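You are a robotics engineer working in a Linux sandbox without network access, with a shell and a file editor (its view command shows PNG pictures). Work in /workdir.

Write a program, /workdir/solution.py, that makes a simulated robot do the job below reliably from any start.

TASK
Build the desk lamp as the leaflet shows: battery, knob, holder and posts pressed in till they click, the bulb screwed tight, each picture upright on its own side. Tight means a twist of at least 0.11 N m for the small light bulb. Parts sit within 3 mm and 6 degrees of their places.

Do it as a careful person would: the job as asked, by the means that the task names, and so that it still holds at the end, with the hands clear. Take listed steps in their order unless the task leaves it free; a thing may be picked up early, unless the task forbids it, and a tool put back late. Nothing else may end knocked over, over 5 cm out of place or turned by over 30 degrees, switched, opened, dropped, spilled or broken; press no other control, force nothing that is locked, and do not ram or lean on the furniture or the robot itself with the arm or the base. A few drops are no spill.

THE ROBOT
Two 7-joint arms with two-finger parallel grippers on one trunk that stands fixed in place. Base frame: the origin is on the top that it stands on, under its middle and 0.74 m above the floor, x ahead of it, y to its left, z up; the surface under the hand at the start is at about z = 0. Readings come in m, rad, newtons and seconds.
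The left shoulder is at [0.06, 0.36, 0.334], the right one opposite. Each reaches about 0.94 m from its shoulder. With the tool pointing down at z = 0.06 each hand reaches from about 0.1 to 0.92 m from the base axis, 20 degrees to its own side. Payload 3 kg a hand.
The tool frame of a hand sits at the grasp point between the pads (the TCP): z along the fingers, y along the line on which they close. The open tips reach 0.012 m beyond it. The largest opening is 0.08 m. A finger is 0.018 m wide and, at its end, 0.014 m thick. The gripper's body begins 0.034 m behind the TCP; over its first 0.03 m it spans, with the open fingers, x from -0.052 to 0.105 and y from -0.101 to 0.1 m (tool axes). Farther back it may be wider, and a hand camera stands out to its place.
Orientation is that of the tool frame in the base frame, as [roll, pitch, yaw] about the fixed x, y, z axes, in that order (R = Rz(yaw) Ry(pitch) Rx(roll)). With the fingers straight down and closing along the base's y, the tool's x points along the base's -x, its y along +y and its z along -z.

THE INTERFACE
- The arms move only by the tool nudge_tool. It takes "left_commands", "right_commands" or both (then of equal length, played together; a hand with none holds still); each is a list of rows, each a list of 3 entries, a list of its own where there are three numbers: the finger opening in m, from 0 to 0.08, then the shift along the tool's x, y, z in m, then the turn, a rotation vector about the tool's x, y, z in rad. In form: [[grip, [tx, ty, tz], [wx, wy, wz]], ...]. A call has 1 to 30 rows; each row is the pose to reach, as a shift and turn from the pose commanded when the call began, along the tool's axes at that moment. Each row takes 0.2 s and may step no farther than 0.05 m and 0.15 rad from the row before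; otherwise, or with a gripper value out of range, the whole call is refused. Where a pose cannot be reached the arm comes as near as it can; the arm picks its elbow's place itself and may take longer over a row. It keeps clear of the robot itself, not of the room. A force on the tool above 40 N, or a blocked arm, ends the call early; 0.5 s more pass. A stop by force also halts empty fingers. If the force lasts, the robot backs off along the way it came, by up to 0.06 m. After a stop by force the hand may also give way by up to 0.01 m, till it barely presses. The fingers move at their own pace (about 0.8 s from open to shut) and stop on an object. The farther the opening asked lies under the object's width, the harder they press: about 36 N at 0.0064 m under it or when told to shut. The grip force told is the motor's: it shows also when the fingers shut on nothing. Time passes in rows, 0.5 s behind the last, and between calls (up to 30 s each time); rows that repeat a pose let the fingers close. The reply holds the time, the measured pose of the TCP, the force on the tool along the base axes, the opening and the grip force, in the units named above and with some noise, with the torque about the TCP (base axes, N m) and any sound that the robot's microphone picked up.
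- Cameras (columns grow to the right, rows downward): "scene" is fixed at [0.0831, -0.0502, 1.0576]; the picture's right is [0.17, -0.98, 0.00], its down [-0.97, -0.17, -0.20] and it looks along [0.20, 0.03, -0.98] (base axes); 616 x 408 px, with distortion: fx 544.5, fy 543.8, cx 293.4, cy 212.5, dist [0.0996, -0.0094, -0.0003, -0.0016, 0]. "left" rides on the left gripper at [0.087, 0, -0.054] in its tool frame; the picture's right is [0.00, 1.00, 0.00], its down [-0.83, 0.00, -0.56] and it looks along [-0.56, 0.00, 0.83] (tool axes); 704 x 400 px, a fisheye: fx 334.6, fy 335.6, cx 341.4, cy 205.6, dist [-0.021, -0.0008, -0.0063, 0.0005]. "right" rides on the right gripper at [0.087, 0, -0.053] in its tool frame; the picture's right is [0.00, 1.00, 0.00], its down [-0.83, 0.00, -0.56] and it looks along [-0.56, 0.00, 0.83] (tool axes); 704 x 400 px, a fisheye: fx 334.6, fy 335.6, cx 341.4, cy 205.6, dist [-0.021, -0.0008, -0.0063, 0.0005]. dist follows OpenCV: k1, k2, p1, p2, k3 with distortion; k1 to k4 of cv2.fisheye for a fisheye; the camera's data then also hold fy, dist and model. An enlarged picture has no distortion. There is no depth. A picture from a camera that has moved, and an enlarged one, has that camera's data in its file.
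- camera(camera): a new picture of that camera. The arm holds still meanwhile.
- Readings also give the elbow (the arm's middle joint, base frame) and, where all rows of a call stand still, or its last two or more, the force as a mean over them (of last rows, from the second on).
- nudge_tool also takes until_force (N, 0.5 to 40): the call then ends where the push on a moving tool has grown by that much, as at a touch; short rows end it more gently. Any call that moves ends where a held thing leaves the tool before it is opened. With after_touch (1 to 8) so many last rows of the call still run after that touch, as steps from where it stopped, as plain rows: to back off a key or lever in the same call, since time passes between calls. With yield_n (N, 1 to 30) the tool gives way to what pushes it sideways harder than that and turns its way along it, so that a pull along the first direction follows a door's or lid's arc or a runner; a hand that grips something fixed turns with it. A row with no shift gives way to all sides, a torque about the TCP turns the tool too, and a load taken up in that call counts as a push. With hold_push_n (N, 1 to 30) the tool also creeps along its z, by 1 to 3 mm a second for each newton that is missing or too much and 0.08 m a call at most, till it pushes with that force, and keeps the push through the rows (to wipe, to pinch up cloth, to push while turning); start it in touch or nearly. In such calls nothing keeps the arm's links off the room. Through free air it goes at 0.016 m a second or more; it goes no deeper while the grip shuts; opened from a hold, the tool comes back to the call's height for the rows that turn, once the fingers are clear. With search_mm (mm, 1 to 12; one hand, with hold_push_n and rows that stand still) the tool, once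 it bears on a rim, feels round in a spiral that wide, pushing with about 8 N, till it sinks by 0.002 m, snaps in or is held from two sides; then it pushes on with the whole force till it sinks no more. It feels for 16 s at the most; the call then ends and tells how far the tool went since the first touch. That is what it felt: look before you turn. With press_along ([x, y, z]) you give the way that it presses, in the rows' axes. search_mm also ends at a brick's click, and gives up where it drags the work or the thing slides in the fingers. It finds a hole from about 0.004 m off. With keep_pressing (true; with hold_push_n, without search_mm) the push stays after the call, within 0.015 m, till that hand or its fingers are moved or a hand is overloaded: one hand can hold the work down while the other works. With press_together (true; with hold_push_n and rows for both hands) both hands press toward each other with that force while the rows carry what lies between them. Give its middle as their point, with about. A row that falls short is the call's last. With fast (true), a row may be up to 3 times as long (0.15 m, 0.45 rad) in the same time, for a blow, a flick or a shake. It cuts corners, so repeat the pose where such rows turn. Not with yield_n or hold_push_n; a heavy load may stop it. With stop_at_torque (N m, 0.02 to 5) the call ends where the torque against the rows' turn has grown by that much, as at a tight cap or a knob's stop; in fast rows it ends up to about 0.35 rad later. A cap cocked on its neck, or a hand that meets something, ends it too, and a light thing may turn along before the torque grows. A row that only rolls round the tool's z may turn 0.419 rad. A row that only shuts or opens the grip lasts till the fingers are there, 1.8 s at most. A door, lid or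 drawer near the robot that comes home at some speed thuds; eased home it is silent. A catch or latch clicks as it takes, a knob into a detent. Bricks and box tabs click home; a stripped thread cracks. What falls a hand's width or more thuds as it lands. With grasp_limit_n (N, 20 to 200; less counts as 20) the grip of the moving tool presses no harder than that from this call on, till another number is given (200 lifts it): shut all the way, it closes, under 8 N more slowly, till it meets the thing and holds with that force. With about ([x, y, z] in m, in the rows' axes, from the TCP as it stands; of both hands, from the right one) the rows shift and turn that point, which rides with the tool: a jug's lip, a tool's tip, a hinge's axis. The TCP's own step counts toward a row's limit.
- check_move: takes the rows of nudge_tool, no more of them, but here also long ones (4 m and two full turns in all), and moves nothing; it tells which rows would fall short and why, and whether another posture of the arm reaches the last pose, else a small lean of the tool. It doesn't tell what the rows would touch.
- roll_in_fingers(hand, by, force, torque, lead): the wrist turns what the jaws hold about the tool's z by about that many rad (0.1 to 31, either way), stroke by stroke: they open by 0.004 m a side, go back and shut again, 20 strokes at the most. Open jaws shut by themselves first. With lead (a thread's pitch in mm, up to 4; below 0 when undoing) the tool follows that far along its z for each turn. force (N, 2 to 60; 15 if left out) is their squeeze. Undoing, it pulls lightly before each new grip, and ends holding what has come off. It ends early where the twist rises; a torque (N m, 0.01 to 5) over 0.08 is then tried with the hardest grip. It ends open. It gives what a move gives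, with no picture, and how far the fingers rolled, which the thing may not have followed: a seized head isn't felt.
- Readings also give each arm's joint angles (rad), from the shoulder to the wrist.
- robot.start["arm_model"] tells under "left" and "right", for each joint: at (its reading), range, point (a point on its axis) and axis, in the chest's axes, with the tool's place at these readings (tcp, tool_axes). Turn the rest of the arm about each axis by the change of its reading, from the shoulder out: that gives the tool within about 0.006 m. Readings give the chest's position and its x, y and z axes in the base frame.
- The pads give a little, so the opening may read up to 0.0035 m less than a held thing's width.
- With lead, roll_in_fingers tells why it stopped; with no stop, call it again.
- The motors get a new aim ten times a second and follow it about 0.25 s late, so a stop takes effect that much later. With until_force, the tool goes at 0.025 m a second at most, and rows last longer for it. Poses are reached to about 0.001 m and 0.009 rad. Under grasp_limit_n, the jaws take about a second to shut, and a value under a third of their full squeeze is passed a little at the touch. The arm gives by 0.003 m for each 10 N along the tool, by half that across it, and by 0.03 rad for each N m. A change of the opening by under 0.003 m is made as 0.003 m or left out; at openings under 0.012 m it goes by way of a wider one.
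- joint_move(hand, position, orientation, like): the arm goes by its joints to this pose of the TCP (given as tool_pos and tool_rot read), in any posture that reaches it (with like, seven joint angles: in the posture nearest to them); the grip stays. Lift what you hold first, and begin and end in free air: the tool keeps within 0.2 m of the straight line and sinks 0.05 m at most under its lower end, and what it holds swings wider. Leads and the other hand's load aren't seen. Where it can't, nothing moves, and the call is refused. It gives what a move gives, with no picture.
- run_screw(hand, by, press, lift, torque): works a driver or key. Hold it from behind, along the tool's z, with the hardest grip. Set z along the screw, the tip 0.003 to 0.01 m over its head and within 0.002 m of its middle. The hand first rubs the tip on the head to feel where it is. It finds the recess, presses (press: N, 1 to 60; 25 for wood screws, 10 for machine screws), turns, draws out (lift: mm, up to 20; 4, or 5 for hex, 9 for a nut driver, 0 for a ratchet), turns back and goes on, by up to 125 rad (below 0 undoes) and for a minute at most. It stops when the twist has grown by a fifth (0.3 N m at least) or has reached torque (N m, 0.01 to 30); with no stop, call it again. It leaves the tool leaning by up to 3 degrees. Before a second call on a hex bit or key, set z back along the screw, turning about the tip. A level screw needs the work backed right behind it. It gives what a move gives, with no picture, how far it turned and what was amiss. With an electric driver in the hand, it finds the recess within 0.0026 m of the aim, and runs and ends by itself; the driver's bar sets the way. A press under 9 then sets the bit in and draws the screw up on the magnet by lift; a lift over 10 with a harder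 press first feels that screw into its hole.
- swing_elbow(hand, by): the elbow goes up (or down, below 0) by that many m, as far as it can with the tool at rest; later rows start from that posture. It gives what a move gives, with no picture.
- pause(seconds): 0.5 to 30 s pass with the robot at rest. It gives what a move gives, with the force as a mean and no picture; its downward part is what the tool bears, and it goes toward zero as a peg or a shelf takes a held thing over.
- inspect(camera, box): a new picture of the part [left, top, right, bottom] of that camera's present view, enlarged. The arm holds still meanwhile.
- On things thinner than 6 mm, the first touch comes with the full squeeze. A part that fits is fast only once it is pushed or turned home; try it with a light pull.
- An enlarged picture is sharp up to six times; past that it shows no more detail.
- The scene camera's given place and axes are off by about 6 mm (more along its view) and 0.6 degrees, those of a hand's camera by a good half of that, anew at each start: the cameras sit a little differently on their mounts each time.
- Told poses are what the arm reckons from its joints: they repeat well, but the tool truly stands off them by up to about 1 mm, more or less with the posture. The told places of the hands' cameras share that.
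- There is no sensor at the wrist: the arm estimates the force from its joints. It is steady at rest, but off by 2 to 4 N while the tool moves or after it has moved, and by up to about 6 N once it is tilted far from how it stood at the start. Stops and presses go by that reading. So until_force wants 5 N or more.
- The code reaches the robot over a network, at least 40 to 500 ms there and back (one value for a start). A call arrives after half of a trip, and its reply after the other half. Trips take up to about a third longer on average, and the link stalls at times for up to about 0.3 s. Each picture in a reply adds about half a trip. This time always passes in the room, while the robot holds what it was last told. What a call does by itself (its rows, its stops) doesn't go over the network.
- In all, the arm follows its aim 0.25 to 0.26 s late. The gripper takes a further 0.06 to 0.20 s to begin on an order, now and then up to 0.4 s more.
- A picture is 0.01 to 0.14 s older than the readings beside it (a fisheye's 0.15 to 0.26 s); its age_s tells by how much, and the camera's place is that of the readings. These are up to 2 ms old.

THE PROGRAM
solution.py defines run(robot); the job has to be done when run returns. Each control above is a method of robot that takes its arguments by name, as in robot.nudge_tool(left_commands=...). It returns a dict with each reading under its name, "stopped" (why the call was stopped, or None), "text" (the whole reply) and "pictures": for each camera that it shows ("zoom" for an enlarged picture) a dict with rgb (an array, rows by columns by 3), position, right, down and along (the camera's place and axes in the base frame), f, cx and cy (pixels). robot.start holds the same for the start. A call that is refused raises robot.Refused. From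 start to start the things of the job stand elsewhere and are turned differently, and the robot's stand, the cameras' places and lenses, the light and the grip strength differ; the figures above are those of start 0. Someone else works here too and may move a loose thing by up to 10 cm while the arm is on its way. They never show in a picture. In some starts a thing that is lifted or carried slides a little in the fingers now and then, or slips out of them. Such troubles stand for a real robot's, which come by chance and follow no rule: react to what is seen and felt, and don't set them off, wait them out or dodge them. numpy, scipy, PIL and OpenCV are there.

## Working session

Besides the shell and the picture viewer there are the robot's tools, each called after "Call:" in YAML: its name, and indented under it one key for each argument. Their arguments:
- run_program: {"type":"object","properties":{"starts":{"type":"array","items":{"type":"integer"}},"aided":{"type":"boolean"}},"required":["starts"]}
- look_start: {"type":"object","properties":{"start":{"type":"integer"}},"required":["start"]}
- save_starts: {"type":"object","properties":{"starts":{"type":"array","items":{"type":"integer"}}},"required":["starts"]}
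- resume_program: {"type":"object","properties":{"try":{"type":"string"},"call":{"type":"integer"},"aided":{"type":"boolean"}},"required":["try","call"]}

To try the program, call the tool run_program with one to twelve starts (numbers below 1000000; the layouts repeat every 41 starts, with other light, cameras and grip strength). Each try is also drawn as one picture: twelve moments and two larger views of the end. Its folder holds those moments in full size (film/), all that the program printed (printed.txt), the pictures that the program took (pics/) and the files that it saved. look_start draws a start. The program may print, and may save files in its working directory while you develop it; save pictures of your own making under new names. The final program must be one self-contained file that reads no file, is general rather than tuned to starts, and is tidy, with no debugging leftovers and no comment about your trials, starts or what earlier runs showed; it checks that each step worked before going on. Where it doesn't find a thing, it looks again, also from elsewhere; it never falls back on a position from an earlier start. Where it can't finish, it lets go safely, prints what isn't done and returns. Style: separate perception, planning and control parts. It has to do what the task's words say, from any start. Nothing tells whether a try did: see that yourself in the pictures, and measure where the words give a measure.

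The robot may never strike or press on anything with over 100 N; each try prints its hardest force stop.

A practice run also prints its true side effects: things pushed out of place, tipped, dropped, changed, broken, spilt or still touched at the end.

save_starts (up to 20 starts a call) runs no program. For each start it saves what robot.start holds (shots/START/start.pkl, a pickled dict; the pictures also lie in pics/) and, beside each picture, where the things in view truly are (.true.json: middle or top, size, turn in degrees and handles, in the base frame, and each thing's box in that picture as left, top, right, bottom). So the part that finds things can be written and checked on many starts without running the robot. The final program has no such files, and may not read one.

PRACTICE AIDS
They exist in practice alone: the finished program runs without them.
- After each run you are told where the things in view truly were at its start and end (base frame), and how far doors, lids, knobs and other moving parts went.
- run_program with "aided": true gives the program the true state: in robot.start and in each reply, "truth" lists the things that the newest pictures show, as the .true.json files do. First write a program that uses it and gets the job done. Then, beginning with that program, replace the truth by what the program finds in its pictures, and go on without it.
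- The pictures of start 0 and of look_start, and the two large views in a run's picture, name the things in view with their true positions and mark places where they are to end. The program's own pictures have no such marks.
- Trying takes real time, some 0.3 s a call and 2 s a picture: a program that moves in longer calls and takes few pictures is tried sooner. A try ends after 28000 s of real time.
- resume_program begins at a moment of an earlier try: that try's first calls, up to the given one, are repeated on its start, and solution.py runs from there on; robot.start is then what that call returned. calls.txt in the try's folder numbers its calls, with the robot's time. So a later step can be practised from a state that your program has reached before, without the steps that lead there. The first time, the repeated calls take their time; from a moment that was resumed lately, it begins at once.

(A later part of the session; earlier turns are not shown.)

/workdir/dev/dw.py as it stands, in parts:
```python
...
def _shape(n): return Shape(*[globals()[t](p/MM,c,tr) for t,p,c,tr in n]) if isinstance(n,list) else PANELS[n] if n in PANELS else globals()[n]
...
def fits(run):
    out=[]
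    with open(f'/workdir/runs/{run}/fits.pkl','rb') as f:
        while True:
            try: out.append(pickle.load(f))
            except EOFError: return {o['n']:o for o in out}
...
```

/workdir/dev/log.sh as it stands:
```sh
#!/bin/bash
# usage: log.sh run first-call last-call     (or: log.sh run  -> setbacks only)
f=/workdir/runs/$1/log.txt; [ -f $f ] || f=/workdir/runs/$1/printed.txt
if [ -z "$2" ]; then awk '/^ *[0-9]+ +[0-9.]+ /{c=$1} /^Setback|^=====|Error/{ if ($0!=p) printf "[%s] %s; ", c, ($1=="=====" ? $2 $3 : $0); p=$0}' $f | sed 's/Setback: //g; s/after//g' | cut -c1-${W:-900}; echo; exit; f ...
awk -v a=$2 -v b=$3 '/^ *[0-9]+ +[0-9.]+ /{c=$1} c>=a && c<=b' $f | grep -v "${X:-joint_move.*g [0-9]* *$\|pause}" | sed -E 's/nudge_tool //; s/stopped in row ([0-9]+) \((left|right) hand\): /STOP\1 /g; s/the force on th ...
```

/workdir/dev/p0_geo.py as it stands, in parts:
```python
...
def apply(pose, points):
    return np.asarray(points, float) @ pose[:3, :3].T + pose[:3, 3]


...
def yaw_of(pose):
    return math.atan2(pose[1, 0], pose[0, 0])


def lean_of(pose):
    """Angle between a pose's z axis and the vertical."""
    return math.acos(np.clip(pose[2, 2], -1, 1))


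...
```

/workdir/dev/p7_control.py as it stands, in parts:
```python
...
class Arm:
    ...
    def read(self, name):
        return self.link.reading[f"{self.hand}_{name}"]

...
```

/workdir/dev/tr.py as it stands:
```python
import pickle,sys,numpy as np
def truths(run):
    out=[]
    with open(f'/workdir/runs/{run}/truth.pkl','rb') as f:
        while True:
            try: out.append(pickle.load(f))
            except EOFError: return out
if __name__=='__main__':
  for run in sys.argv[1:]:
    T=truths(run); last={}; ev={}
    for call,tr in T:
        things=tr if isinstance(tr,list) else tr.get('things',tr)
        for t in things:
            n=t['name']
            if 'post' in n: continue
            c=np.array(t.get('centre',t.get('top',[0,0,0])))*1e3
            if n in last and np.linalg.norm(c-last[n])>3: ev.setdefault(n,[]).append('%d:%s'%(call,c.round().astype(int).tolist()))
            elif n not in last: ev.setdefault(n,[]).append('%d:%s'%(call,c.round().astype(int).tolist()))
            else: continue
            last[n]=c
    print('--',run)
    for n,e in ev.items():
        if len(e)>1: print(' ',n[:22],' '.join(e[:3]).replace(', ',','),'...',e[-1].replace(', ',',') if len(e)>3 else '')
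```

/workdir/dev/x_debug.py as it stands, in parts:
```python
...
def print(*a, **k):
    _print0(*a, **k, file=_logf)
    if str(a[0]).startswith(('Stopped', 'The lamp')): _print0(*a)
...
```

```bash
cd /workdir/dev; grep -A14 -E "^--- (329|334) " ../runs/020_start1/texts.txt | cut -c1-700; echo; X='joint_move.*g [0-9]* *$\|pause' W=200 ./log.sh 020_start2 294 365 | sed "s/{'stops so far[^}]*}//"
```

```text
--- 329 nudge_tool
clock: 598.8
left_tool_pos: [0.3301, 0.3423, 0.47]
left_tool_rot: [3.141, -0.002, -3.141]
left_force: [0.1, 0.5, -0.2]
left_torque: [0.07, -0.11, 0.08]
left_grip_width: 0.0233
left_grasp_force: 0.1
left_joint angles: [0.061, -0.916, 0.002, 2.48, 0.002, 1.58, 0.063]
left_elbow: [-0.1399, 0.3719, 0.592]
right_tool_pos: [0.2331, 0.0767, 0.0845]
right_tool_rot: [3.14, -0.003, 1.511]
right_force: [1.3, -0.1, -2.7]
right_torque: [-0.12, 0.27, -0.07]
right_grip_width: 0.0441
--
--- 334 nudge_tool
clock: 604.1
left_tool_pos: [0.3302, 0.3423, 0.47]
left_tool_rot: [3.141, -0.002, -3.141]
left_force: [0.1, 0.6, -0.1]
left_torque: [0.06, -0.12, 0.12]
left_grip_width: 0.0233
left_grasp_force: 0.1
left_joint angles: [0.061, -0.916, 0.002, 2.48, 0.002, 1.58, 0.063]
left_elbow: [-0.1399, 0.3719, 0.592]
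right_tool_pos: [0.2331, 0.0764, 0.0845]
right_tool_rot: [-3.142, -0.004, 1.505]
right_force: [1.8, -0.7, -0.5]
right_torque: [-0.08, 0.43, -0.08]
right_grip_width: 0.0332

 294 572.8 close_on right [600.1 -233.7 13.5] F [-1.4 2.1 0.2] Mz -0.03 w 12.3 g 33 rows 1 [-0. -0. 0. 0. -0. -0.]  
 296 575.4 pick right [600.1 -233.7 58.4] F [-1.2 2.9 -2.5] Mz -0.03 w 12.1 g 33 rows 4 [0.12 -0. -45. 0. -0. -0. ]  
 297 577.5 travel right [600.3 -233.9 141.5] F [-1.7 1.2 -0.5] Mz 0.05 w 0.0 g 23 rows 6 [0.42 -0.0 -160. 0. -0. -0. ]  STOP4 the held thing left the tool
Setback: the bulb slipped out of the fingers
 299 580.6 travel right [599.5 -233.8 201.6] F [0.8 1.6 0.9] Mz 0.05 w 0.0 g 22 rows 3 [0.24 -0.2 -60. -0. -0. 0. ]  
 300 584.2 travel right joint_move [374.8 -245.4 463.7] F [2.6 1.6 -0.9] Mz 0.12 w 0.0 g 22  
 303 587.3 travel right joint_move [381.4 -45.5 463. ] F [0.1 2. -0.3] Mz 0.09 w 0.0 g 23  
 306 591.0 travel right joint_move [329.9 -342.2 470. ] F [0.7 2.6 -0.7] Mz 0.05 w 0.0 g 23  
 307 593.1 travel left joint_move [379.8 100. 457.3] F [0.8 2.7 -1.6] Mz 0.13 w 37.8 g 0  
 310 596.3 travel left joint_move [371.8 330.7 457.8] F [-0.6 2.4 -0.1] Mz 0.09 w 37.8 g 0  
 313 629.6 travel left joint_move [329.9 342. 470.1] F [1.2 2.6 -1.5] Mz 0.00 w 37.8 g 0  
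 314 631.7 travel right joint_move [496.9 -310.8 385.1] F [-1.2 2.3 0.1] Mz 0.06 w 0.0 g 23  
 315 633.9 travel right joint_move [613.5 -273. 212.7] F [0.2 2.9 -0.1] Mz 0.15 w 0.0 g 23  
 316 640.1 travel right [614. -272.4 73.4] F [0.5 3.5 1.9] Mz 0.07 w 0.0 g 23 rows 6 [-0.11 0. 140. -0. -0. -0. ] {'uf': 10.0}  
 317 641.4 pick right [613.9 -272.4 73.4] F [0.5 3.5 2. ] Mz 0.08 w 59.8 g 0 rows 1 [-0. 0. 0. -0. -0. -0.]  
 fit 55 (call 319) locate BULB match 0.68 moved [1.92 -1.1 0.2 -1.5 -0.8 19.3 ]
 320 644.7 close_on right [615.7 -274.8 48.8] F [-0.5 1.8 0.7] Mz 0.09 w 24.9 g 0 rows 1 [2.25 -1.4 24.5 -0.3 0.5 -17.5] {'uf': 8.0}  
 322 647.9 close_on right [616.4 -274.4 13.7] F [-0.2 0.8 -0.5] Mz 0.03 w 24.9 g 0 rows 2 [-0.36 -0.6 35.2 1.8 0.5 -0.5] {'uf': 8.0}  
 323 649.2 close_on right [616.4 -274.5 13.7] F [-0.3 0.8 -0.7] Mz 0.03 w 12.3 g 32 rows 1 [-0. -0. 0. 0. 0. 0.]  
 325 651.9 pick right [615.6 -274.6 58.9] F [0.7 4.1 -1.3] Mz -0.03 w 12.3 g 33 rows 4 [0.11 -0.0 -45. 0. 0. 0. ]  
 326 654.6 travel right [616.1 -274.7 218.9] F [-0.4 2.2 -0.6] Mz 0.15 w 12.3 g 33 rows 6 [0.4 -0.04 -160. 0. 0. 0. ]  
 327 657.6 travel right joint_move [604.6 -134.2 264.4] F [0.3 2.8 0.9] Mz -0.11 w 12.3 g 34  
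 328 660.6 travel right joint_move [422.1 7.8 249.1] F [1.9 2.3 -1. ] Mz 0.13 w 12.3 g 33  
 330 663.0 hand_over right [456.9 31.7 205.4] F [-0.1 2.1 0.8] Mz 0.01 w 12.3 g 33 rows 3 [-0.21 -0.2 60.1 5.1 -2.8 1.9]  
 331 667.6 travel left joint_move [460.9 101. 273.3] F [-1.2 3.7 -0.3] Mz -0.02 w 37.8 g 0  
 332 668.9 hand_over left [460.9 101. 273.3] F [-1.2 3.7 -0.3] Mz -0.01 w 59.8 g 0 rows 1 [-0. 0. 0. 0. -0. 0.]  
 fit 56 (call 334) gauge BULB match 0.66 moved [-3.3 0.2 3.83 -1.8 -81.5 -1.1]
 fit 57 (call 335) taker BULB match 0.62 moved [2.96 1.0 -3.6 -2.7 84.9 4.5]
 336 673.2 close_on left [461.5 85.2 255.9] F [-1. 3.2 0.5] Mz -0.05 w 45.8 g 0 rows 1 [1.04 -0.1 24.2 4.0 -3.4 3.4] {'uf': 8.0}  
 338 676.5 close_on left [460.1 61.4 229.5] F [-1.3 1.9 -0.3] Mz -0.07 w 45.8 g 0 rows 2 [0.01 -0.7 35.4 4.0 -3.4 3.4] {'uf': 8.0}  
 339 677.7 close_on left [460.2 61.4 229.5] F [-1.1 2.3 0.9] Mz -0.03 w 33.0 g 33 rows 1 [-0. 0. -0. -0. 0. -0.]  
 341 680.0 let_go right [456.6 31.5 205.4] F [-0.1 1.7 1. ] Mz 0.03 w 23.1 g 0 rows 1 [0. 0. 0. 0. -0. -0.]  
 342 681.3 let_go right [422.3 7.4 248.6] F [-0.7 3.8 -0.1] Mz -0.18 w 23.1 g 0 rows 3 [0. 0. -60. 0. -0. -0.]  
 343 684.0 travel right joint_move [538. -259.7 447.3] F [-1. 3.8 1.3] Mz -0.19 w 23.1 g 0  
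 344 686.3 travel right joint_move [330. -342. 469.7] F [0. 2.8 -1. ] Mz -0.04 w 23.1 g 0  
 345 688.9 travel left joint_move [365.8 84.1 247.9] F [-0.6 2.7 -1.9] Mz -0.10 w 33.0 g 33  
 346 694.4 travel left [365.3 84.1 127.5] F [-1.3 2.1 -1.7] Mz -0.02 w 33.0 g 33 rows 5 [0.35 0.5 120. 0. -0. -0. ] {'uf': 10.0}  
 fit 58 (call 348) locate BASE match 0.85 moved [-1.05 0.8 -0.0 1.9 0.8 1.5]
 fit 59 (call 349) gauge BULB match 0.69 moved [0.05 -0.0 -0.2 -0.6 5.3 -0.7 ]
 350 698.1 line_up left [365. 84.3 108.1] F [0.8 1.8 -1.5] Mz -0.01 w 33.0 g 33 rows 1 [-0.61 -0.6 19.3 3.8 -8.6 -4.5] {'uf': 8.0}  
 fit 60 (call 352) locate BASE match 0.83 moved [0.1 -0.29 -0.2 1.4 2.5 0.0]
 fit 61 (call 353) gauge BULB match 0.67 moved [0.03 0.0 -0. 0.6 0.7 0.0]
 354 701.4 line_up left [363.9 84.5 100. ] F [-1. 1.1 -0.7] Mz 0.09 w 33.0 g 33 rows 1 [-0.27 -0.1 8.0 1.1 -0.2 4.2] {'uf': 8.0}  
 356 703.5 home_in left [365. 84.7 99.9] F [-1.6 1.6 -1.4] Mz 0.01 w 33.0 g 33 rows 1 [0.67 0.2 -0.0 -0.9 -0.2 -4.7]  
 357 705.1 home_in left [364.9 84.6 93.9] F [-0.4 2.9 -1.7] Mz 0.07 w 33.0 g 33 rows 5 [0.07 0.0 6. -0. -0. -0. ]  
 359 707.8 insert left [365. 84.6 84.3] F [-1.2 3. 0.1] Mz -0.08 w 33.0 g 33 rows 1 [0.21 0.1 19. -0. 0. 0. ] {'uf': 8.0}  STOP1 force
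 361 709.9 relax left [365. 84.6 84.3] F [-1.5 3.1 -0.4] Mz -0.07 w 33.0 g 33 rows 1 [-0. 0. 0. -0. 0. 0.]  
 362 711.0 screw left [365.1 84.6 84.3] F [-1. 2.8 -0.6] Mz -0.05 w 44.0 g 0 rows 1 [-0. 0. 0. -0. 0. 0.]  
 364 717.9 screw left [365.9 85. 84.4] F [-0.7 1.8 -1.9] Mz -0.04 w 44.0 g 0 rows 30 [-0.58 -0.1 -0.0 15.9 10.3 2970.4] {'left hand out of reach, approached as far as the arm can': 'row 25 (row 25: jo
 365 718.8 screw left [365.1 84.7 84.7] F [0.2 1.1 -1.7] Mz -0.01 w 44.0 g 0 rows 1 [0.02 0.0 -0. 0.5 0.3 99.0] {'left hand out of reach, approached as far as the arm can': 'row 1 (row 1: joint 7 at i
```

```bash
cd /workdir/dev; awk '/^--- 329 /,/^--- 330 /' ../runs/020_start1/texts.txt | tail -n +18 | cut -c1-900; awk '/^--- 334 /,/^--- 335 /' ../runs/020_start1/texts.txt | tail -n +18 | cut -c1-900;  X='joint_move.*g [0-9]* *$\|pause' W=260 ./log.sh 020_start2 364 470 | sed "s/{'stops so far[^}]*}//" | grep -v "w 4[34]" | cut -c1-200 | head -40
```

```text
right_elbow: [-0.0759, -0.153, 0.5471]
right hand out of reach, approached as far as the arm can: row 13 (row 13: the arm would meet the robot's body; short by 0.0 m and 0.07 rad)
right joints allow a turn about the tool's z of: [0.0, -6.283]
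chest position: [-0.0001, -0.0001, 0.3338]
chest axes: [[1.0, 0.0, 0.0], [0.0, 1.0, 0.0], [0.0, 0.0, 1.0]]
stops so far: 1, the hardest at 42 N
--- 330 pause
right_elbow: [-0.0799, -0.1521, 0.544]
right hand out of reach, approached as far as the arm can: row 1 (row 1: the arm would meet the robot's body; short by 0.0 m and 0.035 rad)
right joints allow a turn about the tool's z of: [0.0, -6.283]
chest position: [-0.0, -0.0001, 0.3338]
chest axes: [[1.0, 0.0, 0.0], [0.0, 1.0, 0.0], [0.0, 0.0, 1.0]]
stops so far: 1, the hardest at 42 N
--- 335 nudge_tool
 368 722.1 screw left [365.8 84.5 85. ] F [-3.2 0.8 -0.2] Mz -0.03 w 33.2 g 33 rows 1 [-0. -0. -0. -0. -0. 0.]  
 370 724.2 screw left [365.8 84.5 85. ] F [-3.4 1. -0.2] Mz -0.02 w 33.0 g 33 rows 29 [-0. -0. -0. -0. -0. 1083.33] {'hold_push_n': 12.0, 'stop_at_torque': 0.25} {'left hand out of reach, approached a
 371 725.1 screw left [365.9 84.6 85.1] F [-2.8 1.6 -0.2] Mz -0.04 w 33.0 g 33 rows 29 [0. 0. -0. -0. -0. 1083.33] {'hold_push_n': 12.0, 'stop_at_torque': 0.25} {'left hand out of reach, approached as
 372 726.0 screw left [365.9 84.6 85.1] F [-2.6 1.7 -0.3] Mz -0.01 w 33.0 g 33 rows 29 [0. 0. -0. -0. -0. 1083.33] {'hold_push_n': 12.0, 'stop_at_torque': 0.25} {'left hand out of reach, approached as
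 379 733.7 screw left [365.8 84.6 85. ] F [-1.2 1.9 -0.3] Mz -0.12 w 33.0 g 33 rows 1 [0. 0. 0. 0. -0. 0.]  
 381 735.7 screw left [365.7 84.1 85. ] F [-1.5 4.6 2.2] Mz -0.14 w 33.0 g 33 rows 29 [0. 0. 0. -0. -0. 1550.] {'hold_push_n': 12.0, 'stop_at_torque': 0.25} {'left hand out of reach, approached as far
 382 736.6 screw left [365.7 84.1 85. ] F [-1.4 4.6 2.2] Mz -0.16 w 33.0 g 33 rows 29 [0. 0. 0. -0. -0. 1550.] {'hold_push_n': 12.0, 'stop_at_torque': 0.25} {'left hand out of reach, approached as far
 383 737.5 screw left [365.7 84.1 85. ] F [-1.6 4.4 2.3] Mz -0.15 w 33.0 g 32 rows 29 [-0. -0. 0. -0. 0. 1550.] {'hold_push_n': 12.0, 'stop_at_torque': 0.25} {'left hand out of reach, approached as fa
 390 745.5 screw left [365.6 84.2 84. ] F [-1.8 2.1 -0.5] Mz -0.13 w 33.0 g 33 rows 1 [-0. -0. 0. 0. -0. -0.]  
 392 747.6 screw left [365.9 84.3 84. ] F [-4.3 2.4 -0.6] Mz -0.14 w 33.0 g 33 rows 29 [-0. -0. 0. -0. 0. 1550.] {'hold_push_n': 12.0, 'stop_at_torque': 0.25} {'left hand out of reach, approached as f
 393 748.5 screw left [366.9 84.5 83.8] F [0.5 2.8 -0.8] Mz -0.09 w 33.0 g 33 rows 29 [0. 0. 0. 0. -0. 1550.] {'hold_push_n': 12.0, 'stop_at_torque': 0.25} {'left hand out of reach, approached as far 
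 394 749.4 screw left [366.8 84.4 83.8] F [1.1 2.9 -0.8] Mz -0.08 w 33.0 g 33 rows 29 [-0. 0. 0. -0. 0. 1550.] {'hold_push_n': 12.0, 'stop_at_torque': 0.25} {'left hand out of reach, approached as far
 401 756.9 screw left [367.6 84.2 85.2] F [-0.2 2.1 -1.6] Mz -0.13 w 33.2 g 32 rows 1 [-0. 0. 0. 0. 0. 0.]  
 403 759.0 screw left [367.6 83.9 85.2] F [-0.7 4.6 1.5] Mz -0.11 w 33.2 g 33 rows 29 [-0. 0. 0. -0. 0. 1550.] {'hold_push_n': 12.0, 'stop_at_torque': 0.25} {'left hand out of reach, approached as far
 404 759.9 screw left [367. 83.3 85.2] F [-0.2 2.8 2.2] Mz -0.10 w 33.2 g 33 rows 29 [-0. -0. 0. -0. 0. 1550.] {'hold_push_n': 12.0, 'stop_at_torque': 0.25} {'left hand out of reach, approached as far
 405 760.8 screw left [367. 83.3 85.2] F [-0.3 2.8 2.1] Mz -0.10 w 33.2 g 33 rows 29 [-0. 0. 0. 0. -0. 1550.] {'hold_push_n': 12.0, 'stop_at_torque': 0.25} {'left hand out of reach, approached as far 
 412 768.8 screw left [367.2 83.5 84.2] F [0.2 2.3 -1.5] Mz -0.05 w 33.0 g 33 rows 1 [0. -0. 0. 0. -0. -0.]  
 414 770.9 screw left [368. 83.5 84.6] F [-0.2 2.1 -1.2] Mz -0.09 w 33.0 g 33 rows 29 [0. -0. 0. 0. 0. 1550.] {'hold_push_n': 12.0, 'stop_at_torque': 0.25} {'left hand out of reach, approached as far 
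 415 771.7 screw left [368.1 83.3 84.8] F [0.8 2.2 -2.5] Mz -0.03 w 33.0 g 33 rows 29 [0. 0. 0. -0. -0. 1550.] {'hold_push_n': 12.0, 'stop_at_torque': 0.25} {'left hand out of reach, approached as far
 416 772.6 screw left [368.1 83.3 84.7] F [0.9 2.2 -2.5] Mz -0.03 w 33.0 g 33 rows 29 [0. 0. 0. -0. -0. 1550.] {'hold_push_n': 12.0, 'stop_at_torque': 0.25} {'left hand out of reach, approached as far
 423 780.8 screw left [370.1 83.6 85.5] F [-0.6 2.5 -3. ] Mz -0.06 w 33.2 g 33 rows 1 [0. 0. 0. 0. -0. 0.]  
 425 782.9 screw left [370.1 83.6 85.5] F [-0.4 2.8 -3. ] Mz -0.06 w 33.2 g 33 rows 29 [0. 0. 0. 0. -0. 1550.] {'hold_push_n': 12.0, 'stop_at_torque': 0.25} {'left hand out of reach, approached as far
 426 783.8 screw left [370. 83.5 85.5] F [-0.2 3.7 -2.1] Mz -0.02 w 33.2 g 33 rows 29 [-0. 0. 0. -0. 0. 1550.] {'hold_push_n': 12.0, 'stop_at_torque': 0.25} {'left hand out of reach, approached as far
 427 784.7 screw left [370. 83.5 85.5] F [-0.3 3.8 -2.3] Mz -0.04 w 33.2 g 33 rows 29 [0. -0. 0. -0. 0. 1550.] {'hold_push_n': 12.0, 'stop_at_torque': 0.25} {'left hand out of reach, approached as far
 434 792.7 screw left [370. 83.5 85.5] F [-0.7 3.5 -2.2] Mz -0.01 w 33.2 g 33 rows 1 [-0. 0. 0. 0. -0. 0.]  
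 436 795.0 screw left [370.3 83.5 85.5] F [-3. 3.5 -2.2] Mz 0.04 w 33.2 g 33 rows 29 [-0. 0. 0. 0. 0. 1550.] {'hold_push_n': 12.0, 'stop_at_torque': 0.25} {'left hand out of reach, approached as far a
 437 795.8 screw left [371.1 84.2 85.6] F [0.2 4. -1.6] Mz 0.03 w 33.2 g 33 rows 29 [0. -0. 0. -0. 0. 1550.] {'hold_push_n': 12.0, 'stop_at_torque': 0.25} {'left hand out of reach, approached as far a
 438 796.7 screw left [371. 84. 85.6] F [0.6 4.2 -1.9] Mz 0.07 w 33.2 g 32 rows 29 [-0. 0. 0. 0. -0. 1550.] {'hold_push_n': 12.0, 'stop_at_torque': 0.25} {'left hand out of reach, approached as far as
 445 805.0 screw left [371.5 83.1 86.6] F [-1.8 3. -0.9] Mz 0.09 w 33.2 g 33 rows 1 [0. 0. 0. 0. -0. 0.]  
 447 807.1 screw left [371.5 83.1 86.6] F [-1.8 3.6 1.8] Mz 0.10 w 33.2 g 33 rows 29 [0. 0. 0. -0. 0. 1550.] {'hold_push_n': 12.0, 'stop_at_torque': 0.25} {'left hand out of reach, approached as far a
 448 808.0 screw left [371.3 82.8 86.6] F [-1.2 3.8 0.6] Mz 0.13 w 33.2 g 33 rows 29 [0. 0. 0. -0. -0. 1550.] {'hold_push_n': 12.0, 'stop_at_torque': 0.25} {'left hand out of reach, approached as far 
 449 808.9 screw left [371.3 82.8 86.6] F [-1.3 3.8 0.6] Mz 0.13 w 33.2 g 33 rows 29 [0. 0. 0. -0. -0. 1550.] {'hold_push_n': 12.0, 'stop_at_torque': 0.25} {'left hand out of reach, approached as far 
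 456 817.1 screw left [371.3 82.9 85.4] F [-0.3 2.4 -2.1] Mz 0.12 w 33.2 g 33 rows 1 [0. 0. 0. -0. -0. 0.]  
 458 819.1 screw left [371.6 83. 85.4] F [-2.9 2.5 -2. ] Mz 0.09 w 33.2 g 33 rows 29 [0. 0. 0. 0. 0. 1550.] {'hold_push_n': 12.0, 'stop_at_torque': 0.25} {'left hand out of reach, approached as far as
 459 820.0 screw left [372.6 83.3 85.6] F [-0.4 3. -0.1] Mz 0.08 w 33.2 g 33 rows 29 [0. 0. 0. -0. 0. 1550.] {'hold_push_n': 12.0, 'stop_at_torque': 0.25} {'left hand out of reach, approached as far a
 460 820.9 screw left [372.6 83.3 85.6] F [-0.1 3. -0.1] Mz 0.08 w 33.2 g 33 rows 29 [0. 0. 0. 0. 0. 1550.] {'hold_push_n': 12.0, 'stop_at_torque': 0.25} {'left hand out of reach, approached as far as
Setback: the bulb doesn't come tight
Setback: stopped (left hand): the force on the tool passed its limit at 63 N (the readings are from after the stop); the commanded pose is now the measured one
Setback: stopped (left hand): the force on the tool passed its limit at 56 N (the readings are from after the stop); the commanded pose is now the measured one
Setback: stopped (left hand): the force on the tool passed its limit at 58 N (the readings are from after the stop); the commanded pose is now the measured one
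```

```bash
cd /workdir/dev; W=230 ./log.sh 020_start2 232 281 | sed "s/{'stops so far[^}]*}//" | grep -v joint_move; W=230 ./log.sh 020_start1 96 117 | sed "s/{'stops so far[^}]*}//" | grep -v joint_move
```

```text
 233 452.9 line_up right [371.9 101.4 73. ] F [1.1 3.6 0. ] Mz 0.17 w 25.5 g 33 rows 1 [0.46 1.0 16.4 -3.2 -8.9 -2.2] {'uf': 8.0}  
 fit 42 (call 235) locate BASE match 0.85 moved [0.15 -0.0 0.0 -0.0 0.3 0.8]
 fit 43 (call 236) gauge HOLDER match 0.60 moved [0.01 -0.0 -0.0 0.4 0.0 0.5]
 237 456.1 line_up right [371.8 101.5 65.1] F [1.9 3.3 -0.7] Mz 0.20 w 25.5 g 33 rows 1 [-0.01 -0.2 8.0 1.5 -3.9 3.3] {'uf': 8.0}  
 239 458.2 home_in right [371.8 101. 63.9] F [2.7 2.3 -0.7] Mz 0.16 w 25.5 g 33 rows 1 [-0.09 -0.2 0.4 -3.5 4.0 3.3]  
 240 459.9 home_in right [371.9 101.1 57.5] F [2.7 2.9 -0.6] Mz 0.17 w 25.5 g 33 rows 5 [0.09 -0. 6. 0. 0. -0. ]  
 242 462.2 insert right [371.9 101.6 56. ] F [2.1 1.4 -0.2] Mz 0.14 w 25.5 g 33 rows 1 [0.22 -0. 15. -0. -0. -0. ] {'uf': 8.0}  STOP1 force
 243 479.5 insert right [369.1 94.9 55.6] F [-3.5 9.2 6.7] Mz 0.14 w 25.5 g 33 rows 5 [-0. 0. -0. 0. 0. -0.] {'hold_push_n': 28.0, 'search_mm': 2.5, 'press_along': [0.011999712002073592, -0.0015925382468528876, 0.9999267326828499]
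 245 481.7 relax right [367.7 87.1 55.3] F [1.4 9.1 6.4] Mz 0.13 w 25.5 g 33 rows 1 [-6.48 3.9 0.4 7.1 -9.1 -59.9]  
 fit 44 (call 247) gauge HOLDER match 0.60 moved [-0.04 0. -0.5 1.2 6.9 0.9]
 248 484.4 insert right [367.4 84. 63.8] F [0.9 -0.5 -1.1] Mz 0.00 w 25.5 g 33 rows 1 [-0.27 -0.0 -12.8 -0. 0. -0. ]  
Setback: the holder didn't go in
 249 486.9 travel right [369.9 85.3 224.4] F [0.2 2.7 -2.3] Mz -0.06 w 25.5 g 33 rows 6 [-3.36 -1.0 -159.9 -0. 0. -0. ]  
 252 499.3 travel right [373.8 102.9 91.1] F [0.2 1.3 -1.9] Mz 0.12 w 25.5 g 32 rows 6 [2.99 -0.2 139.9 -0. 0. 0. ] {'uf': 10.0}  
 fit 45 (call 254) locate BASE match 0.09 moved [-0.67 0.1 -0.1 0.1 1.1 17.5]
 fit 46 (call 256) locate BASE match 0.73 moved [0.19 0.0 1.6 0.0 -1.6 0.1]
 fit 47 (call 257) gauge HOLDER match 0.65 moved [0.01 0. 0. -1.0 0.1 1.3]
 258 504.7 travel right [373.5 101.9 231.1] F [0.6 2.8 -1.7] Mz -0.09 w 25.5 g 33 rows 5 [-2.99 0.2 -139.9 -0. 0. 0. ]  
 261 517.1 travel right [365.9 84.9 91. ] F [-0.2 0.2 0.4] Mz 0.15 w 25.5 g 33 rows 6 [3.02 -0. 139.9 0. 0. 0. ] {'uf': 10.0}  
 fit 48 (call 263) locate BASE match 0.85 moved [0.65 0.0 0.1 -1.4 -0.0 -0.3]
 fit 49 (call 264) gauge HOLDER match 0.70 moved [0.02 0.0 -0. 0.3 0.4 0.5]
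 265 520.9 line_up right [366.2 84.8 71.9] F [-1.3 0.7 0.1] Mz 0.16 w 25.5 g 33 rows 1 [0.99 0.2 18.7 -0.3 -2.1 -3.4] {'uf': 8.0}  
 fit 50 (call 267) locate BASE match 0.84 moved [-0.09 0.0 0.0 0.2 -0.5 -1.1]
 fit 51 (call 268) gauge HOLDER match 0.65 moved [-0.04 -0.0 0.0 0.3 -0.1 0.7]
 269 524.0 line_up right [366.1 84.8 64.2] F [-0.6 2. 1. ] Mz 0.17 w 25.5 g 33 rows 1 [0.38 -0.1 8.0 0.5 -0.5 4.9] {'uf': 8.0}  
 271 526.1 home_in right [366.3 85.7 64.2] F [0.4 1.7 0.2] Mz 0.17 w 25.5 g 33 rows 1 [0.29 -0.0 0.1 0.3 1.4 -4.0]  
 272 527.8 home_in right [366.1 85.7 57.8] F [-1.1 3. 1.4] Mz 0.13 w 25.5 g 33 rows 5 [0.13 -0.0 6. 0. -0. -0. ]  
 274 530.6 home_in right [366.2 85.4 58. ] F [-0.7 2.2 -0.5] Mz 0.09 w 25.5 g 33 rows 5 [-0.15 0.3 0. -0. 0. 0. ]  
 276 533.0 insert right [366.9 85.2 55.5] F [-0.8 2.7 -0.6] Mz 0.12 w 25.5 g 34 rows 1 [0.32 -0.0 15. -0. 0. 0. ] {'uf': 8.0}  STOP1 force
 277 545.8 insert right [365.4 83.9 45.3] F [-0.6 3.1 2.3] Mz 0.07 w 25.5 g 33 rows 5 [0. 0. 0. 0. 0. -0.] {'hold_push_n': 28.0, 'search_mm': 2.5, 'press_along': [0.02299797222030218, -0.0015922316783604914, 0.9997342437228187]} {
 279 547.9 relax right [365.4 83.9 45.3] F [-0.7 2.6 0. ] Mz 0.10 w 25.5 g 33 rows 1 [0. 0. 0. -0. 0. -0.]  
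 280 549.0 let_go right [365.4 84. 45.3] F [0.4 4. -0.4] Mz 0.09 w 36.5 g 0 rows 1 [-0. 0. 0. -0. 0. -0.]  
 281 550.3 let_go right [365.3 83.9 105.4] F [0.9 1.6 -0.9] Mz -0.02 w 36.5 g 0 rows 3 [-1.98 -0.4 -59.9 -0. 0. -0. ]  
 97 189.8 home_in right [325. 61. 47.6] F [2. 0.7 -1.2] Mz -0.01 w 47.9 g 32 rows 5 [0.24 0.2 -0. 0. -0. -0. ] 
 99 192.2 insert right [324.9 60.6 45.4] F [1.5 0. -2.8] Mz 0.01 w 47.9 g 32 rows 1 [0.05 0.0 13. 0. -0. -0. ] {'uf': 8.0} STOP1 force
 100 209.4 insert right [326.6 62. 41.8] F [-1.9 4.8 4.6] Mz -0.24 w 47.9 g 32 rows 5 [-0. -0. 0. -0. 0. 0.] {'hold_push_n': 28.0, 'search_mm': 2.5, 'press_along': [0.003999989333341867, 0.005592579694610212, 0.999976361289452]} {
 102 213.0 insert right [326.5 61.8 41.9] F [2.3 -1.8 2. ] Mz -0.17 w 47.9 g 32 rows 9 [1.75 -0.9 17.2 -5.7 -10.8 14.8 ] {'uf': 32.0}  STOP8 the force on the tool passed its limit at 42 N 
 104 215.0 relax right [326.5 61.8 41.9] F [2.5 -1.9 2.2] Mz -0.17 w 47.9 g 32 rows 1 [0. 0. -0. -0. -0. 0.]  
 fit 15 (call 106) gauge BATTERY match 0.69 moved [0.06 -0.1 -0.9 -17.4 31.3 -0.7]
 107 219.0 let_go right [326.4 61.7 41.9] F [2.9 -1. -2.1] Mz -0.17 w 58.8 g 0 rows 1 [0. 0. -0. -0. -0. 0.]  
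 108 220.2 let_go right [326.4 61.6 101. ] F [1.2 0.7 -3. ] Mz -0.20 w 58.8 g 0 rows 3 [-0.24 -0.0 -60. -0. -0. 0. ]  
 110 222.3 return_to right [327.3 55.5 90.2] F [0.4 0.6 -1. ] Mz 0.01 w 58.8 g 0 rows 1 [0.88 -6.0 11.7 0.0 0. 2. ]  
 111 223.7 press_home right [327.1 55.7 89.9] F [0. 0.7 -0.8] Mz 0.02 w 0.0 g 25 rows 1 [0. 0. 0. -0. -0. -0.]  
 113 227.2 press_home right [327.2 56.4 61.4] F [4. -0.9 -1.1] Mz -0.22 w 0.0 g 25 rows 2 [0.91 0.2 42.8 0.0 1. 2. ] {'uf': 8.0}  STOP2 force
 115 232.0 press_home right [327.3 55.8 49.7] F [2.5 1.6 1.3] Mz 0.02 w 0.0 g 25 rows 14 [0.79 -0.5 26.3 2.1 3. 0. ] {'uf': 36.0} {'heard': 'snap', 'stops so far': '1, the hardest at 42 N'} STOP14 force
 116 233.3 let_go right [326.2 55.7 49.7] F [2.8 1.1 -0.5] Mz -0.09 w 39.9 g 0 rows 1 [0. -0. -0. -0. 0. 0.]  
 117 234.5 let_go right [325.6 55.5 99. ] F [0.7 2.2 -1.6] Mz -0.04 w 39.9 g 0 rows 2 [0.66 0.2 -49.3 2.1 -1. -4. ]  
```

```bash
cd /workdir/dev; cat > cmp.py <<'EOF'
# usage: cmp.py run first-fit last-fit   -> fitted pose against the truth
import sys; a=sys.argv; sys.argv=['x']
exec(open('/workdir/dev/dw.py').read().split("if __name__")[0])
from tr import truths
NAMES={'BASE':'lamp base','HOLDER':'bulb holder','BULB':'small light bulb','BATTERY':'lamp battery','KNOB':'dimmer knob','ROOF':'lamp roof','POST':'corner post','tree':'green tree panel','rocket':'blue rocket panel','star':'yellow star panel','heart':'red heart panel','RACK':'panel stand'}
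def cmp(run,lo,hi,only=None):
    F=fits(run); T=dict(truths(run))
    for n in range(lo,hi+1):
        if n not in F: continue
        o=F[n]; s=o['shape'] if isinstance(o['shape'],str) else 'BASE'
        if s not in NAMES or (only and o['who'] not in only): continue
        tr=T.get(o['call']); tr=[] if tr is None else tr if isinstance(tr,list) else tr.get('things',tr)
        S=_shape(s); mid=apply(o['pose'],S.middle)
        c=[t for t in tr if t['name']==NAMES[s]]
        if not c: print(n,o['call'],o['who'],s,'no truth'); continue
        t=min(c,key=lambda t:np.linalg.norm(np.array(t['centre'])-mid))
        print(n,o['call'],o['who'],s,'%.2f'%o['match'],'err',(mid-t['centre'])*1e3,'yaw %.1f true %.1f'%(math.degrees(yaw_of(o['pose'])),t['yaw']),'lean %.1f'%math.degrees(lean_of(o['pose'])), {k:v for k,v in t.items() if k not in('name','centre','yaw','box','size')} if len(a)>4 else '')
if __name__=='__main__': cmp(a[1],int(a[2]),int(a[3]))
EOF
python3 cmp.py 020_start2 28 51; python3 cmp.py 020_start2 43 43 x
```

```text
28 165 locate HOLDER 0.76 err [-0.46  0.34  0.25] yaw 142.7 true -110.0 lean 90.0 
29 165 locate HOLDER 0.76 err [-0.47  0.34  0.23] yaw 150.1 true -110.0 lean 90.0 
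30 176 gauge HOLDER 0.68 err [0.11 0.79 0.36] yaw 136.3 true -43.0 lean 88.6 
31 181 gauge HOLDER 0.84 err [-0.94  0.88  0.18] yaw -121.5 true 76.0 lean 89.7 
32 190 locate HOLDER 0.11 err [4.89 0.46 0.02] yaw -106.9 true -176.0 lean 90.0 
33 190 locate HOLDER 0.12 err [4.69 0.47 0.08] yaw 178.8 true -176.0 lean 90.0 
34 192 locate HOLDER 0.81 err [-0.13  0.94 -0.04] yaw 1.3 true -176.0 lean 90.7 
35 192 locate HOLDER 0.81 err [-0.13  1.02  0.05] yaw 1.9 true -176.0 lean 91.0 
36 196 locate HOLDER 0.82 err [-0.24  1.52  0.01] yaw 2.4 true -176.0 lean 91.3 
37 196 locate HOLDER 0.83 err [-0.24  1.57  0.09] yaw 2.9 true -176.0 lean 91.5 
38 214 gauge HOLDER 0.52 err [-0.3   0.25 -0.23] yaw -41.0 true 137.0 lean 49.2 
39 215 taker HOLDER 0.69 err [ 0.23 -0.81 -0.  ] yaw -40.9 true 137.0 lean 49.2 
40 231 locate BASE 0.86 err [ 0.45 -0.2   0.75] yaw 68.1 true 68.0 lean 0.0 
41 232 gauge HOLDER 0.69 err [0.77 0.69 0.04] yaw 68.0 true -120.0 lean 0.6 
42 235 locate BASE 0.85 err [ 0.62 -0.21  0.71] yaw 68.2 true 68.0 lean 0.0 
43 236 gauge HOLDER 0.60 err [ 1.04 -0.12  0.64] yaw 68.4 true -120.0 lean 0.2 
44 247 gauge HOLDER 0.60 err [ 0.49 -0.31  0.74] yaw 74.9 true -112.0 lean 0.8 
45 254 locate BASE 0.09 err [ 3.94 14.96  0.53] yaw 69.2 true 72.0 lean 0.1 
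46 256 locate BASE 0.73 err [-0.7   0.36  0.54] yaw 72.3 true 72.0 lean 0.0 
47 257 gauge HOLDER 0.65 err [-0.24  0.18  0.55] yaw -112.0 true 61.0 lean 0.2 
48 263 locate BASE 0.85 err [-0.06  0.42  0.81] yaw 72.2 true 72.0 lean 0.1 
49 264 gauge HOLDER 0.70 err [0.77 0.42 0.45] yaw 72.0 true -115.0 lean 0.1 
50 267 locate BASE 0.84 err [-0.15  0.46  0.72] yaw 72.2 true 72.0 lean 0.0 
51 268 gauge HOLDER 0.65 err [0.22 0.41 0.63] yaw 72.4 true -115.0 lean 0.1 
43 236 gauge HOLDER 0.60 err [ 1.04 -0.12  0.64] yaw 68.4 true -120.0 lean 0.2 {'tilt': 0, 'foot_top_z': [0.036, 0.073]}
```

```bash
cd /workdir/dev; python3 dw.py 020_start2 "[29,31,37,38,39,43]" 3 520
```

```text
(no output)
```

View /workdir/tmp/a.png

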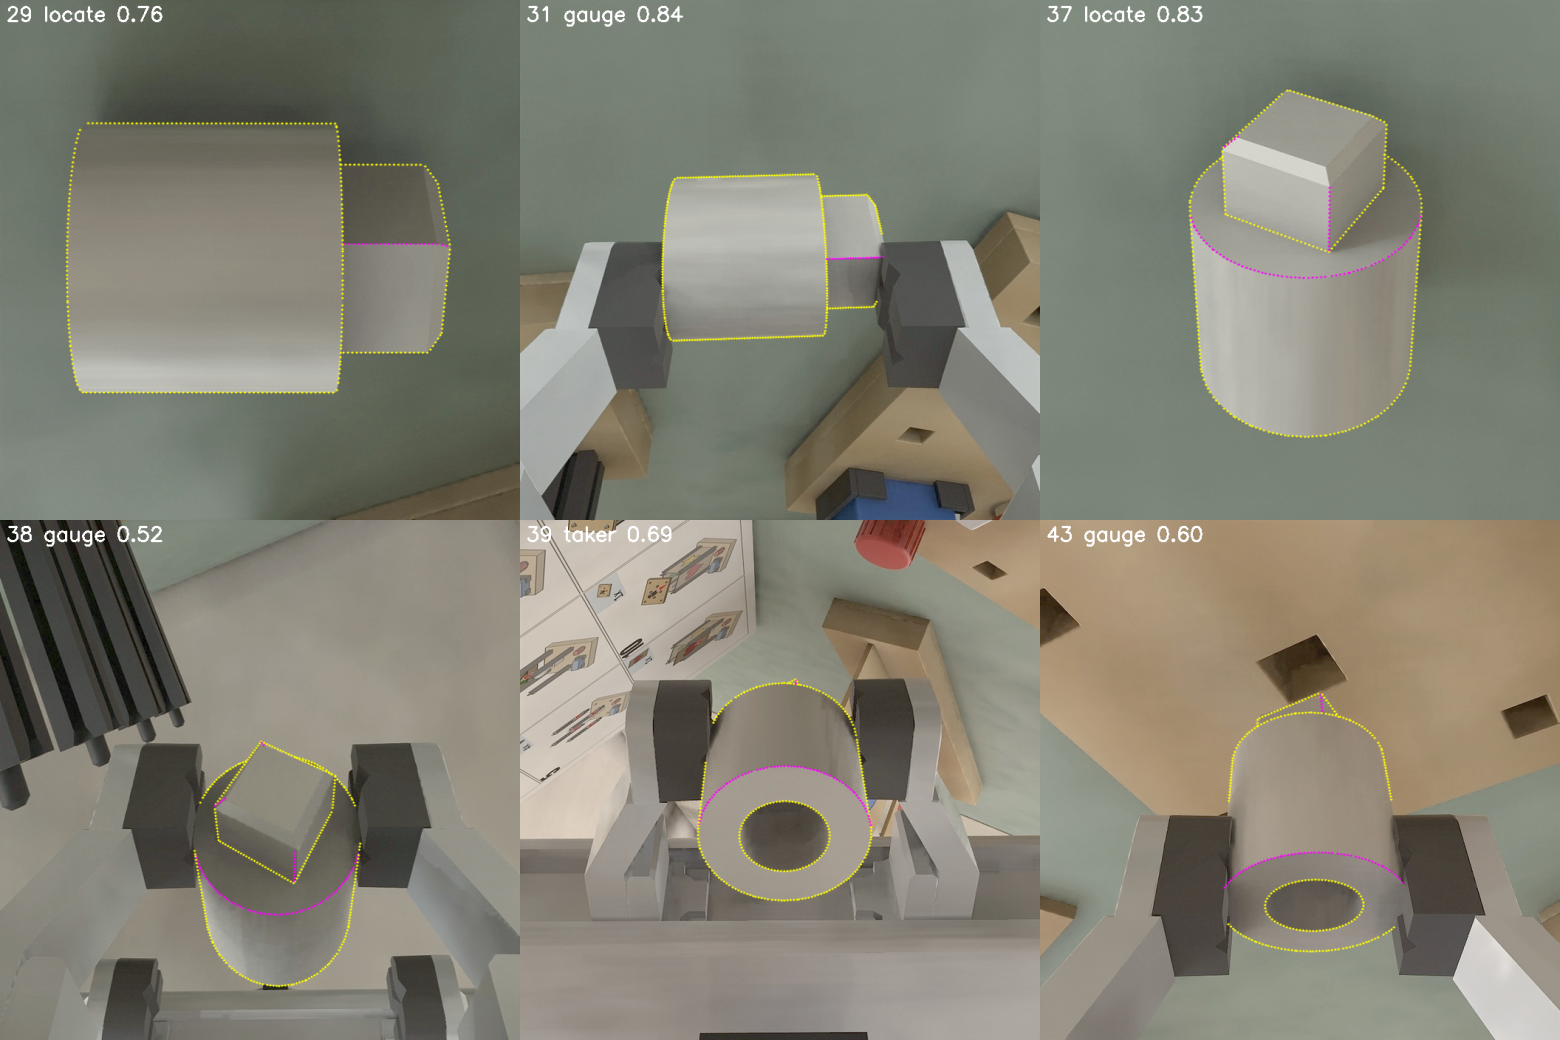

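```bash
cd /workdir/dev; for r in 015_start0 015_start1 015_start2 015_start3 015_start4 015_start5 020_start2; do echo $r; f=../runs/$r/log.txt; [ -f $f ] || f=../runs/$r/printed.txt; awk '/^===== battery/,/^===== knob/' $f | grep -E " (insert|lower|seat|press[a-z_]*|feel[a-z_]*) " | grep -v pause | sed -E 's/nudge_tool //; s/ +/ /g' | cut -c1-75,120-220 | head -6; done; python3 cmp.py 020_start3 11 15;  python3 cmp.py 020_start0 11 15; python3 cmp.py 020_start1 11 15
```

```text
015_start0
015_start1
 87 175.3 seat right [324.2 61.2 58.3] F [ 2.6 -1.3 -2.2] Mz 0.02 w 25.8 g ] {'until_force': 8.0} 
 91 178.7 seat right [324.2 61.1 50.6] F [ 3.2 0.6 -1.9] Mz 0.02 w 25.8 g 3 {'until_force': 8.0} 
 93 180.7 seat right [325.4 61.2 48. ] F [ 2. 0. -0.9] Mz 0.05 w 25.8 g 32 
 95 183.3 seat right [324.7 61.4 43.7] F [1.3 0.9 1.6] Mz 0.00 w 25.8 g 32 until_force': 8.0} stopped in row 1 (right hand): force
 97 187.0 seat right [325. 62. 36.6] F [-4.6 -9.4 26.7] Mz 0.13 w 26.0 g 32'until_force': 32.0} {'heard': 'snap'} 
015_start2
 84 183.0 seat left [440.3 37.7 54.7] F [ 0. 1.1 -2.4] Mz 0.13 w 26.0 g 34 until_force': 8.0} 
 88 186.6 seat left [440.6 37.7 45.8] F [ 0. 0.9 -0.9] Mz 0.01 w 26.0 g 33 til_force': 8.0} 
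 90 188.6 seat left [440.3 37.7 43.8] F [ 0.5 1.8 -1.3] Mz -0.15 w 26.0 g 3 
 92 191.1 seat left [441.1 37.8 40.7] F [ 0.2 0.8 -0.3] Mz -0.14 w 26.0 g 3'until_force': 8.0} stopped in row 1 (left hand): force
 94 195.0 seat left [440.9 37.5 33. ] F [-5.3 5.2 28.1] Mz 0.05 w 26.0 g 33] {'until_force': 32.0} {'heard': 'snap'} 
015_start3
 86 173.8 seat left [311.8 41.9 53.8] F [-0.5 -1.3 -0.7] Mz -0.07 w 25.8 g  {'until_force': 8.0} 
 90 176.7 seat left [312. 41.5 44. ] F [-0.1 -1.2 -0.4] Mz -0.05 w 25.8 g 2ntil_force': 8.0} 
 92 178.5 seat left [312.9 41.7 43.2] F [ 0. -1.8 -1.9] Mz -0.12 w 25.8 g 2
 94 180.8 seat left [312.9 41.3 41.7] F [-0.1 -1.6 -1.5] Mz -0.09 w 25.8 g 84] {'until_force': 8.0} stopped in row 1 (left hand): force
 96 184.6 seat left [312.6 41.5 35.1] F [-0.2 -2.3 -1.2] Mz -0.04 w 28.7 g .84] {'until_force': 32.0} stopped in row 11 (left hand): force
 101 189.1 seat left [312.1 38.3 49.2] F [-0.9 -3.3 -2.3] Mz -0.08 w 28.9 g-4.93] 
015_start4
 85 193.1 seat left [243.8 148. 57.1] F [-1.6 0.4 1.6] Mz 0.19 w 25.8 g 44 'until_force': 8.0} 
 89 197.4 seat left [243.9 148.3 48.4] F [-2.2 0.5 0.3] Mz 0.08 w 25.8 g 45until_force': 8.0} 
 91 199.9 seat left [244.1 149.1 45.5] F [-3.3 0. -0.5] Mz -0.13 w 25.8 g 4
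 93 202.6 seat left [243.8 148.8 45.1] F [-3.1 -0.2 -0.2] Mz -0.18 w 25.8 g{'until_force': 8.0} stopped in row 1 (left hand): force
 95 207.0 seat left [244.1 148.4 35.4] F [-3.6 -1.5 1.7] Mz -0.04 w 25.8 g 12] {'until_force': 32.0} {'heard': 'snap'} stopped in row 11 (left hand): force
015_start5
 88 171.7 seat right [235.3 100.5 53.8] F [ 0.9 -0.1 2.2] Mz -0.19 w 25.7 g] {'until_force': 8.0} 
 92 174.8 seat right [236.5 100.3 45. ] F [1.6 0. 0.5] Mz -0.18 w 25.7 g 44{'until_force': 8.0} 
 94 176.7 seat right [234.5 101. 42.7] F [ 1.8 -0.4 0.3] Mz -0.17 w 25.7 g ] 
 96 178.9 seat right [235.1 100.5 41.3] F [ 2.3 -2.3 0.4] Mz 0.01 w 25.7 g  {'until_force': 8.0} stopped in row 1 (right hand): force
 98 183.2 seat right [235.2 101.1 32.4] F [ 2.2 -0.7 0. ] Mz -0.17 w 25.7 g1] {'until_force': 32.0} {'heard': 'snap'} stopped in row 11 (right hand): force
020_start2
 95 195.8 insert left [441.3 38.2 42.2] F [0.1 1.3 3.1] Mz -0.02 w 47.7 g 3_force': 8.0} stopped in row 1 (left hand): force
 96 212.1 insert left [444. 46.6 41.3] F [-7. 3.6 9.2] Mz 0.12 w 47.7 g 33 28.0, 'search_mm': 2.5, 'press_along': [0.021998225376279778, -0.012589273560529, 0.9996787425325764]
 98 215.1 insert left [444.1 46.1 41.2] F [-1.1 1.7 2.8] Mz -0.12 w 47.7 g ] {'until_force': 32.0} {'stops so far': '1, the hardest at 42 N'} stopped in row 7 (left hand): the 
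 107 225.2 press_home left [437.6 45.5 88.8] F [ 1.1 1.1 -2.1] Mz -0.05 w 0s so far': '1, the hardest at 42 N'} 
 109 228.7 press_home left [436.6 44.3 57.2] F [ 0.6 1.1 -1.4] Mz -0.11 w 0] {'until_force': 8.0} {'stops so far': '1, the hardest at 42 N'} stopped in row 2 (left hand): force
 111 233.1 press_home left [437.2 44.2 49.2] F [-0.5 1.6 1. ] Mz 0.14 w 0.0] {'until_force': 36.0} {'heard': 'snap', 'stops so far': '1, the hardest at 42 N'} stopped in row 12
11 82 locate BASE 0.82 err [ 0.95 -0.49  0.8 ] yaw -93.4 true -93.0 lean 0.1 
12 83 gauge BATTERY 0.75 err [-0.19 -0.77 -0.11] yaw -93.1 true -93.0 lean 1.7 
13 86 locate BASE 0.79 err [ 0.63 -0.34  0.83] yaw -93.4 true -93.0 lean 0.0 
14 87 gauge BATTERY 0.76 err [-0.67  0.23 -0.24] yaw -93.4 true -93.0 lean 0.3 
15 98 gauge BATTERY 0.67 err [ 0.03 -0.66  0.1 ] yaw -93.2 true -93.0 lean 1.4 
11 84 locate BASE 0.79 err [-0.18 -0.11  0.66] yaw 52.1 true 52.0 lean 0.2 
12 85 gauge BATTERY 0.68 err [-0.97  0.51  0.04] yaw 51.9 true 52.0 lean 0.1 
13 88 locate BASE 0.73 err [-0.06 -0.07  0.59] yaw 52.1 true 52.0 lean 0.2 
14 89 gauge BATTERY 0.65 err [-1.22  0.46  0.24] yaw 51.7 true 52.0 lean 0.4 
15 100 gauge BATTERY 0.67 err [-1.03  0.35  0.15] yaw 50.8 true 51.0 lean 1.3 
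11 84 locate BASE 0.78 err [-0.47  0.55  0.75] yaw 98.6 true 99.0 lean 0.1 
12 85 gauge BATTERY 0.79 err [ 0.83  0.24 -0.64] yaw 99.6 true 99.0 lean 0.5 
13 88 locate BASE 0.76 err [-0.51  0.58  0.73] yaw 98.6 true 99.0 lean 0.1 
14 89 gauge BATTERY 0.79 err [ 0.53  0.68 -0.7 ] yaw 98.7 true 98.0 lean 0.4 
15 106 gauge BATTERY 0.69 err [ 0.86  0.74 -0.1 ] yaw 99.0 true 99.0 lean 2.1 
```

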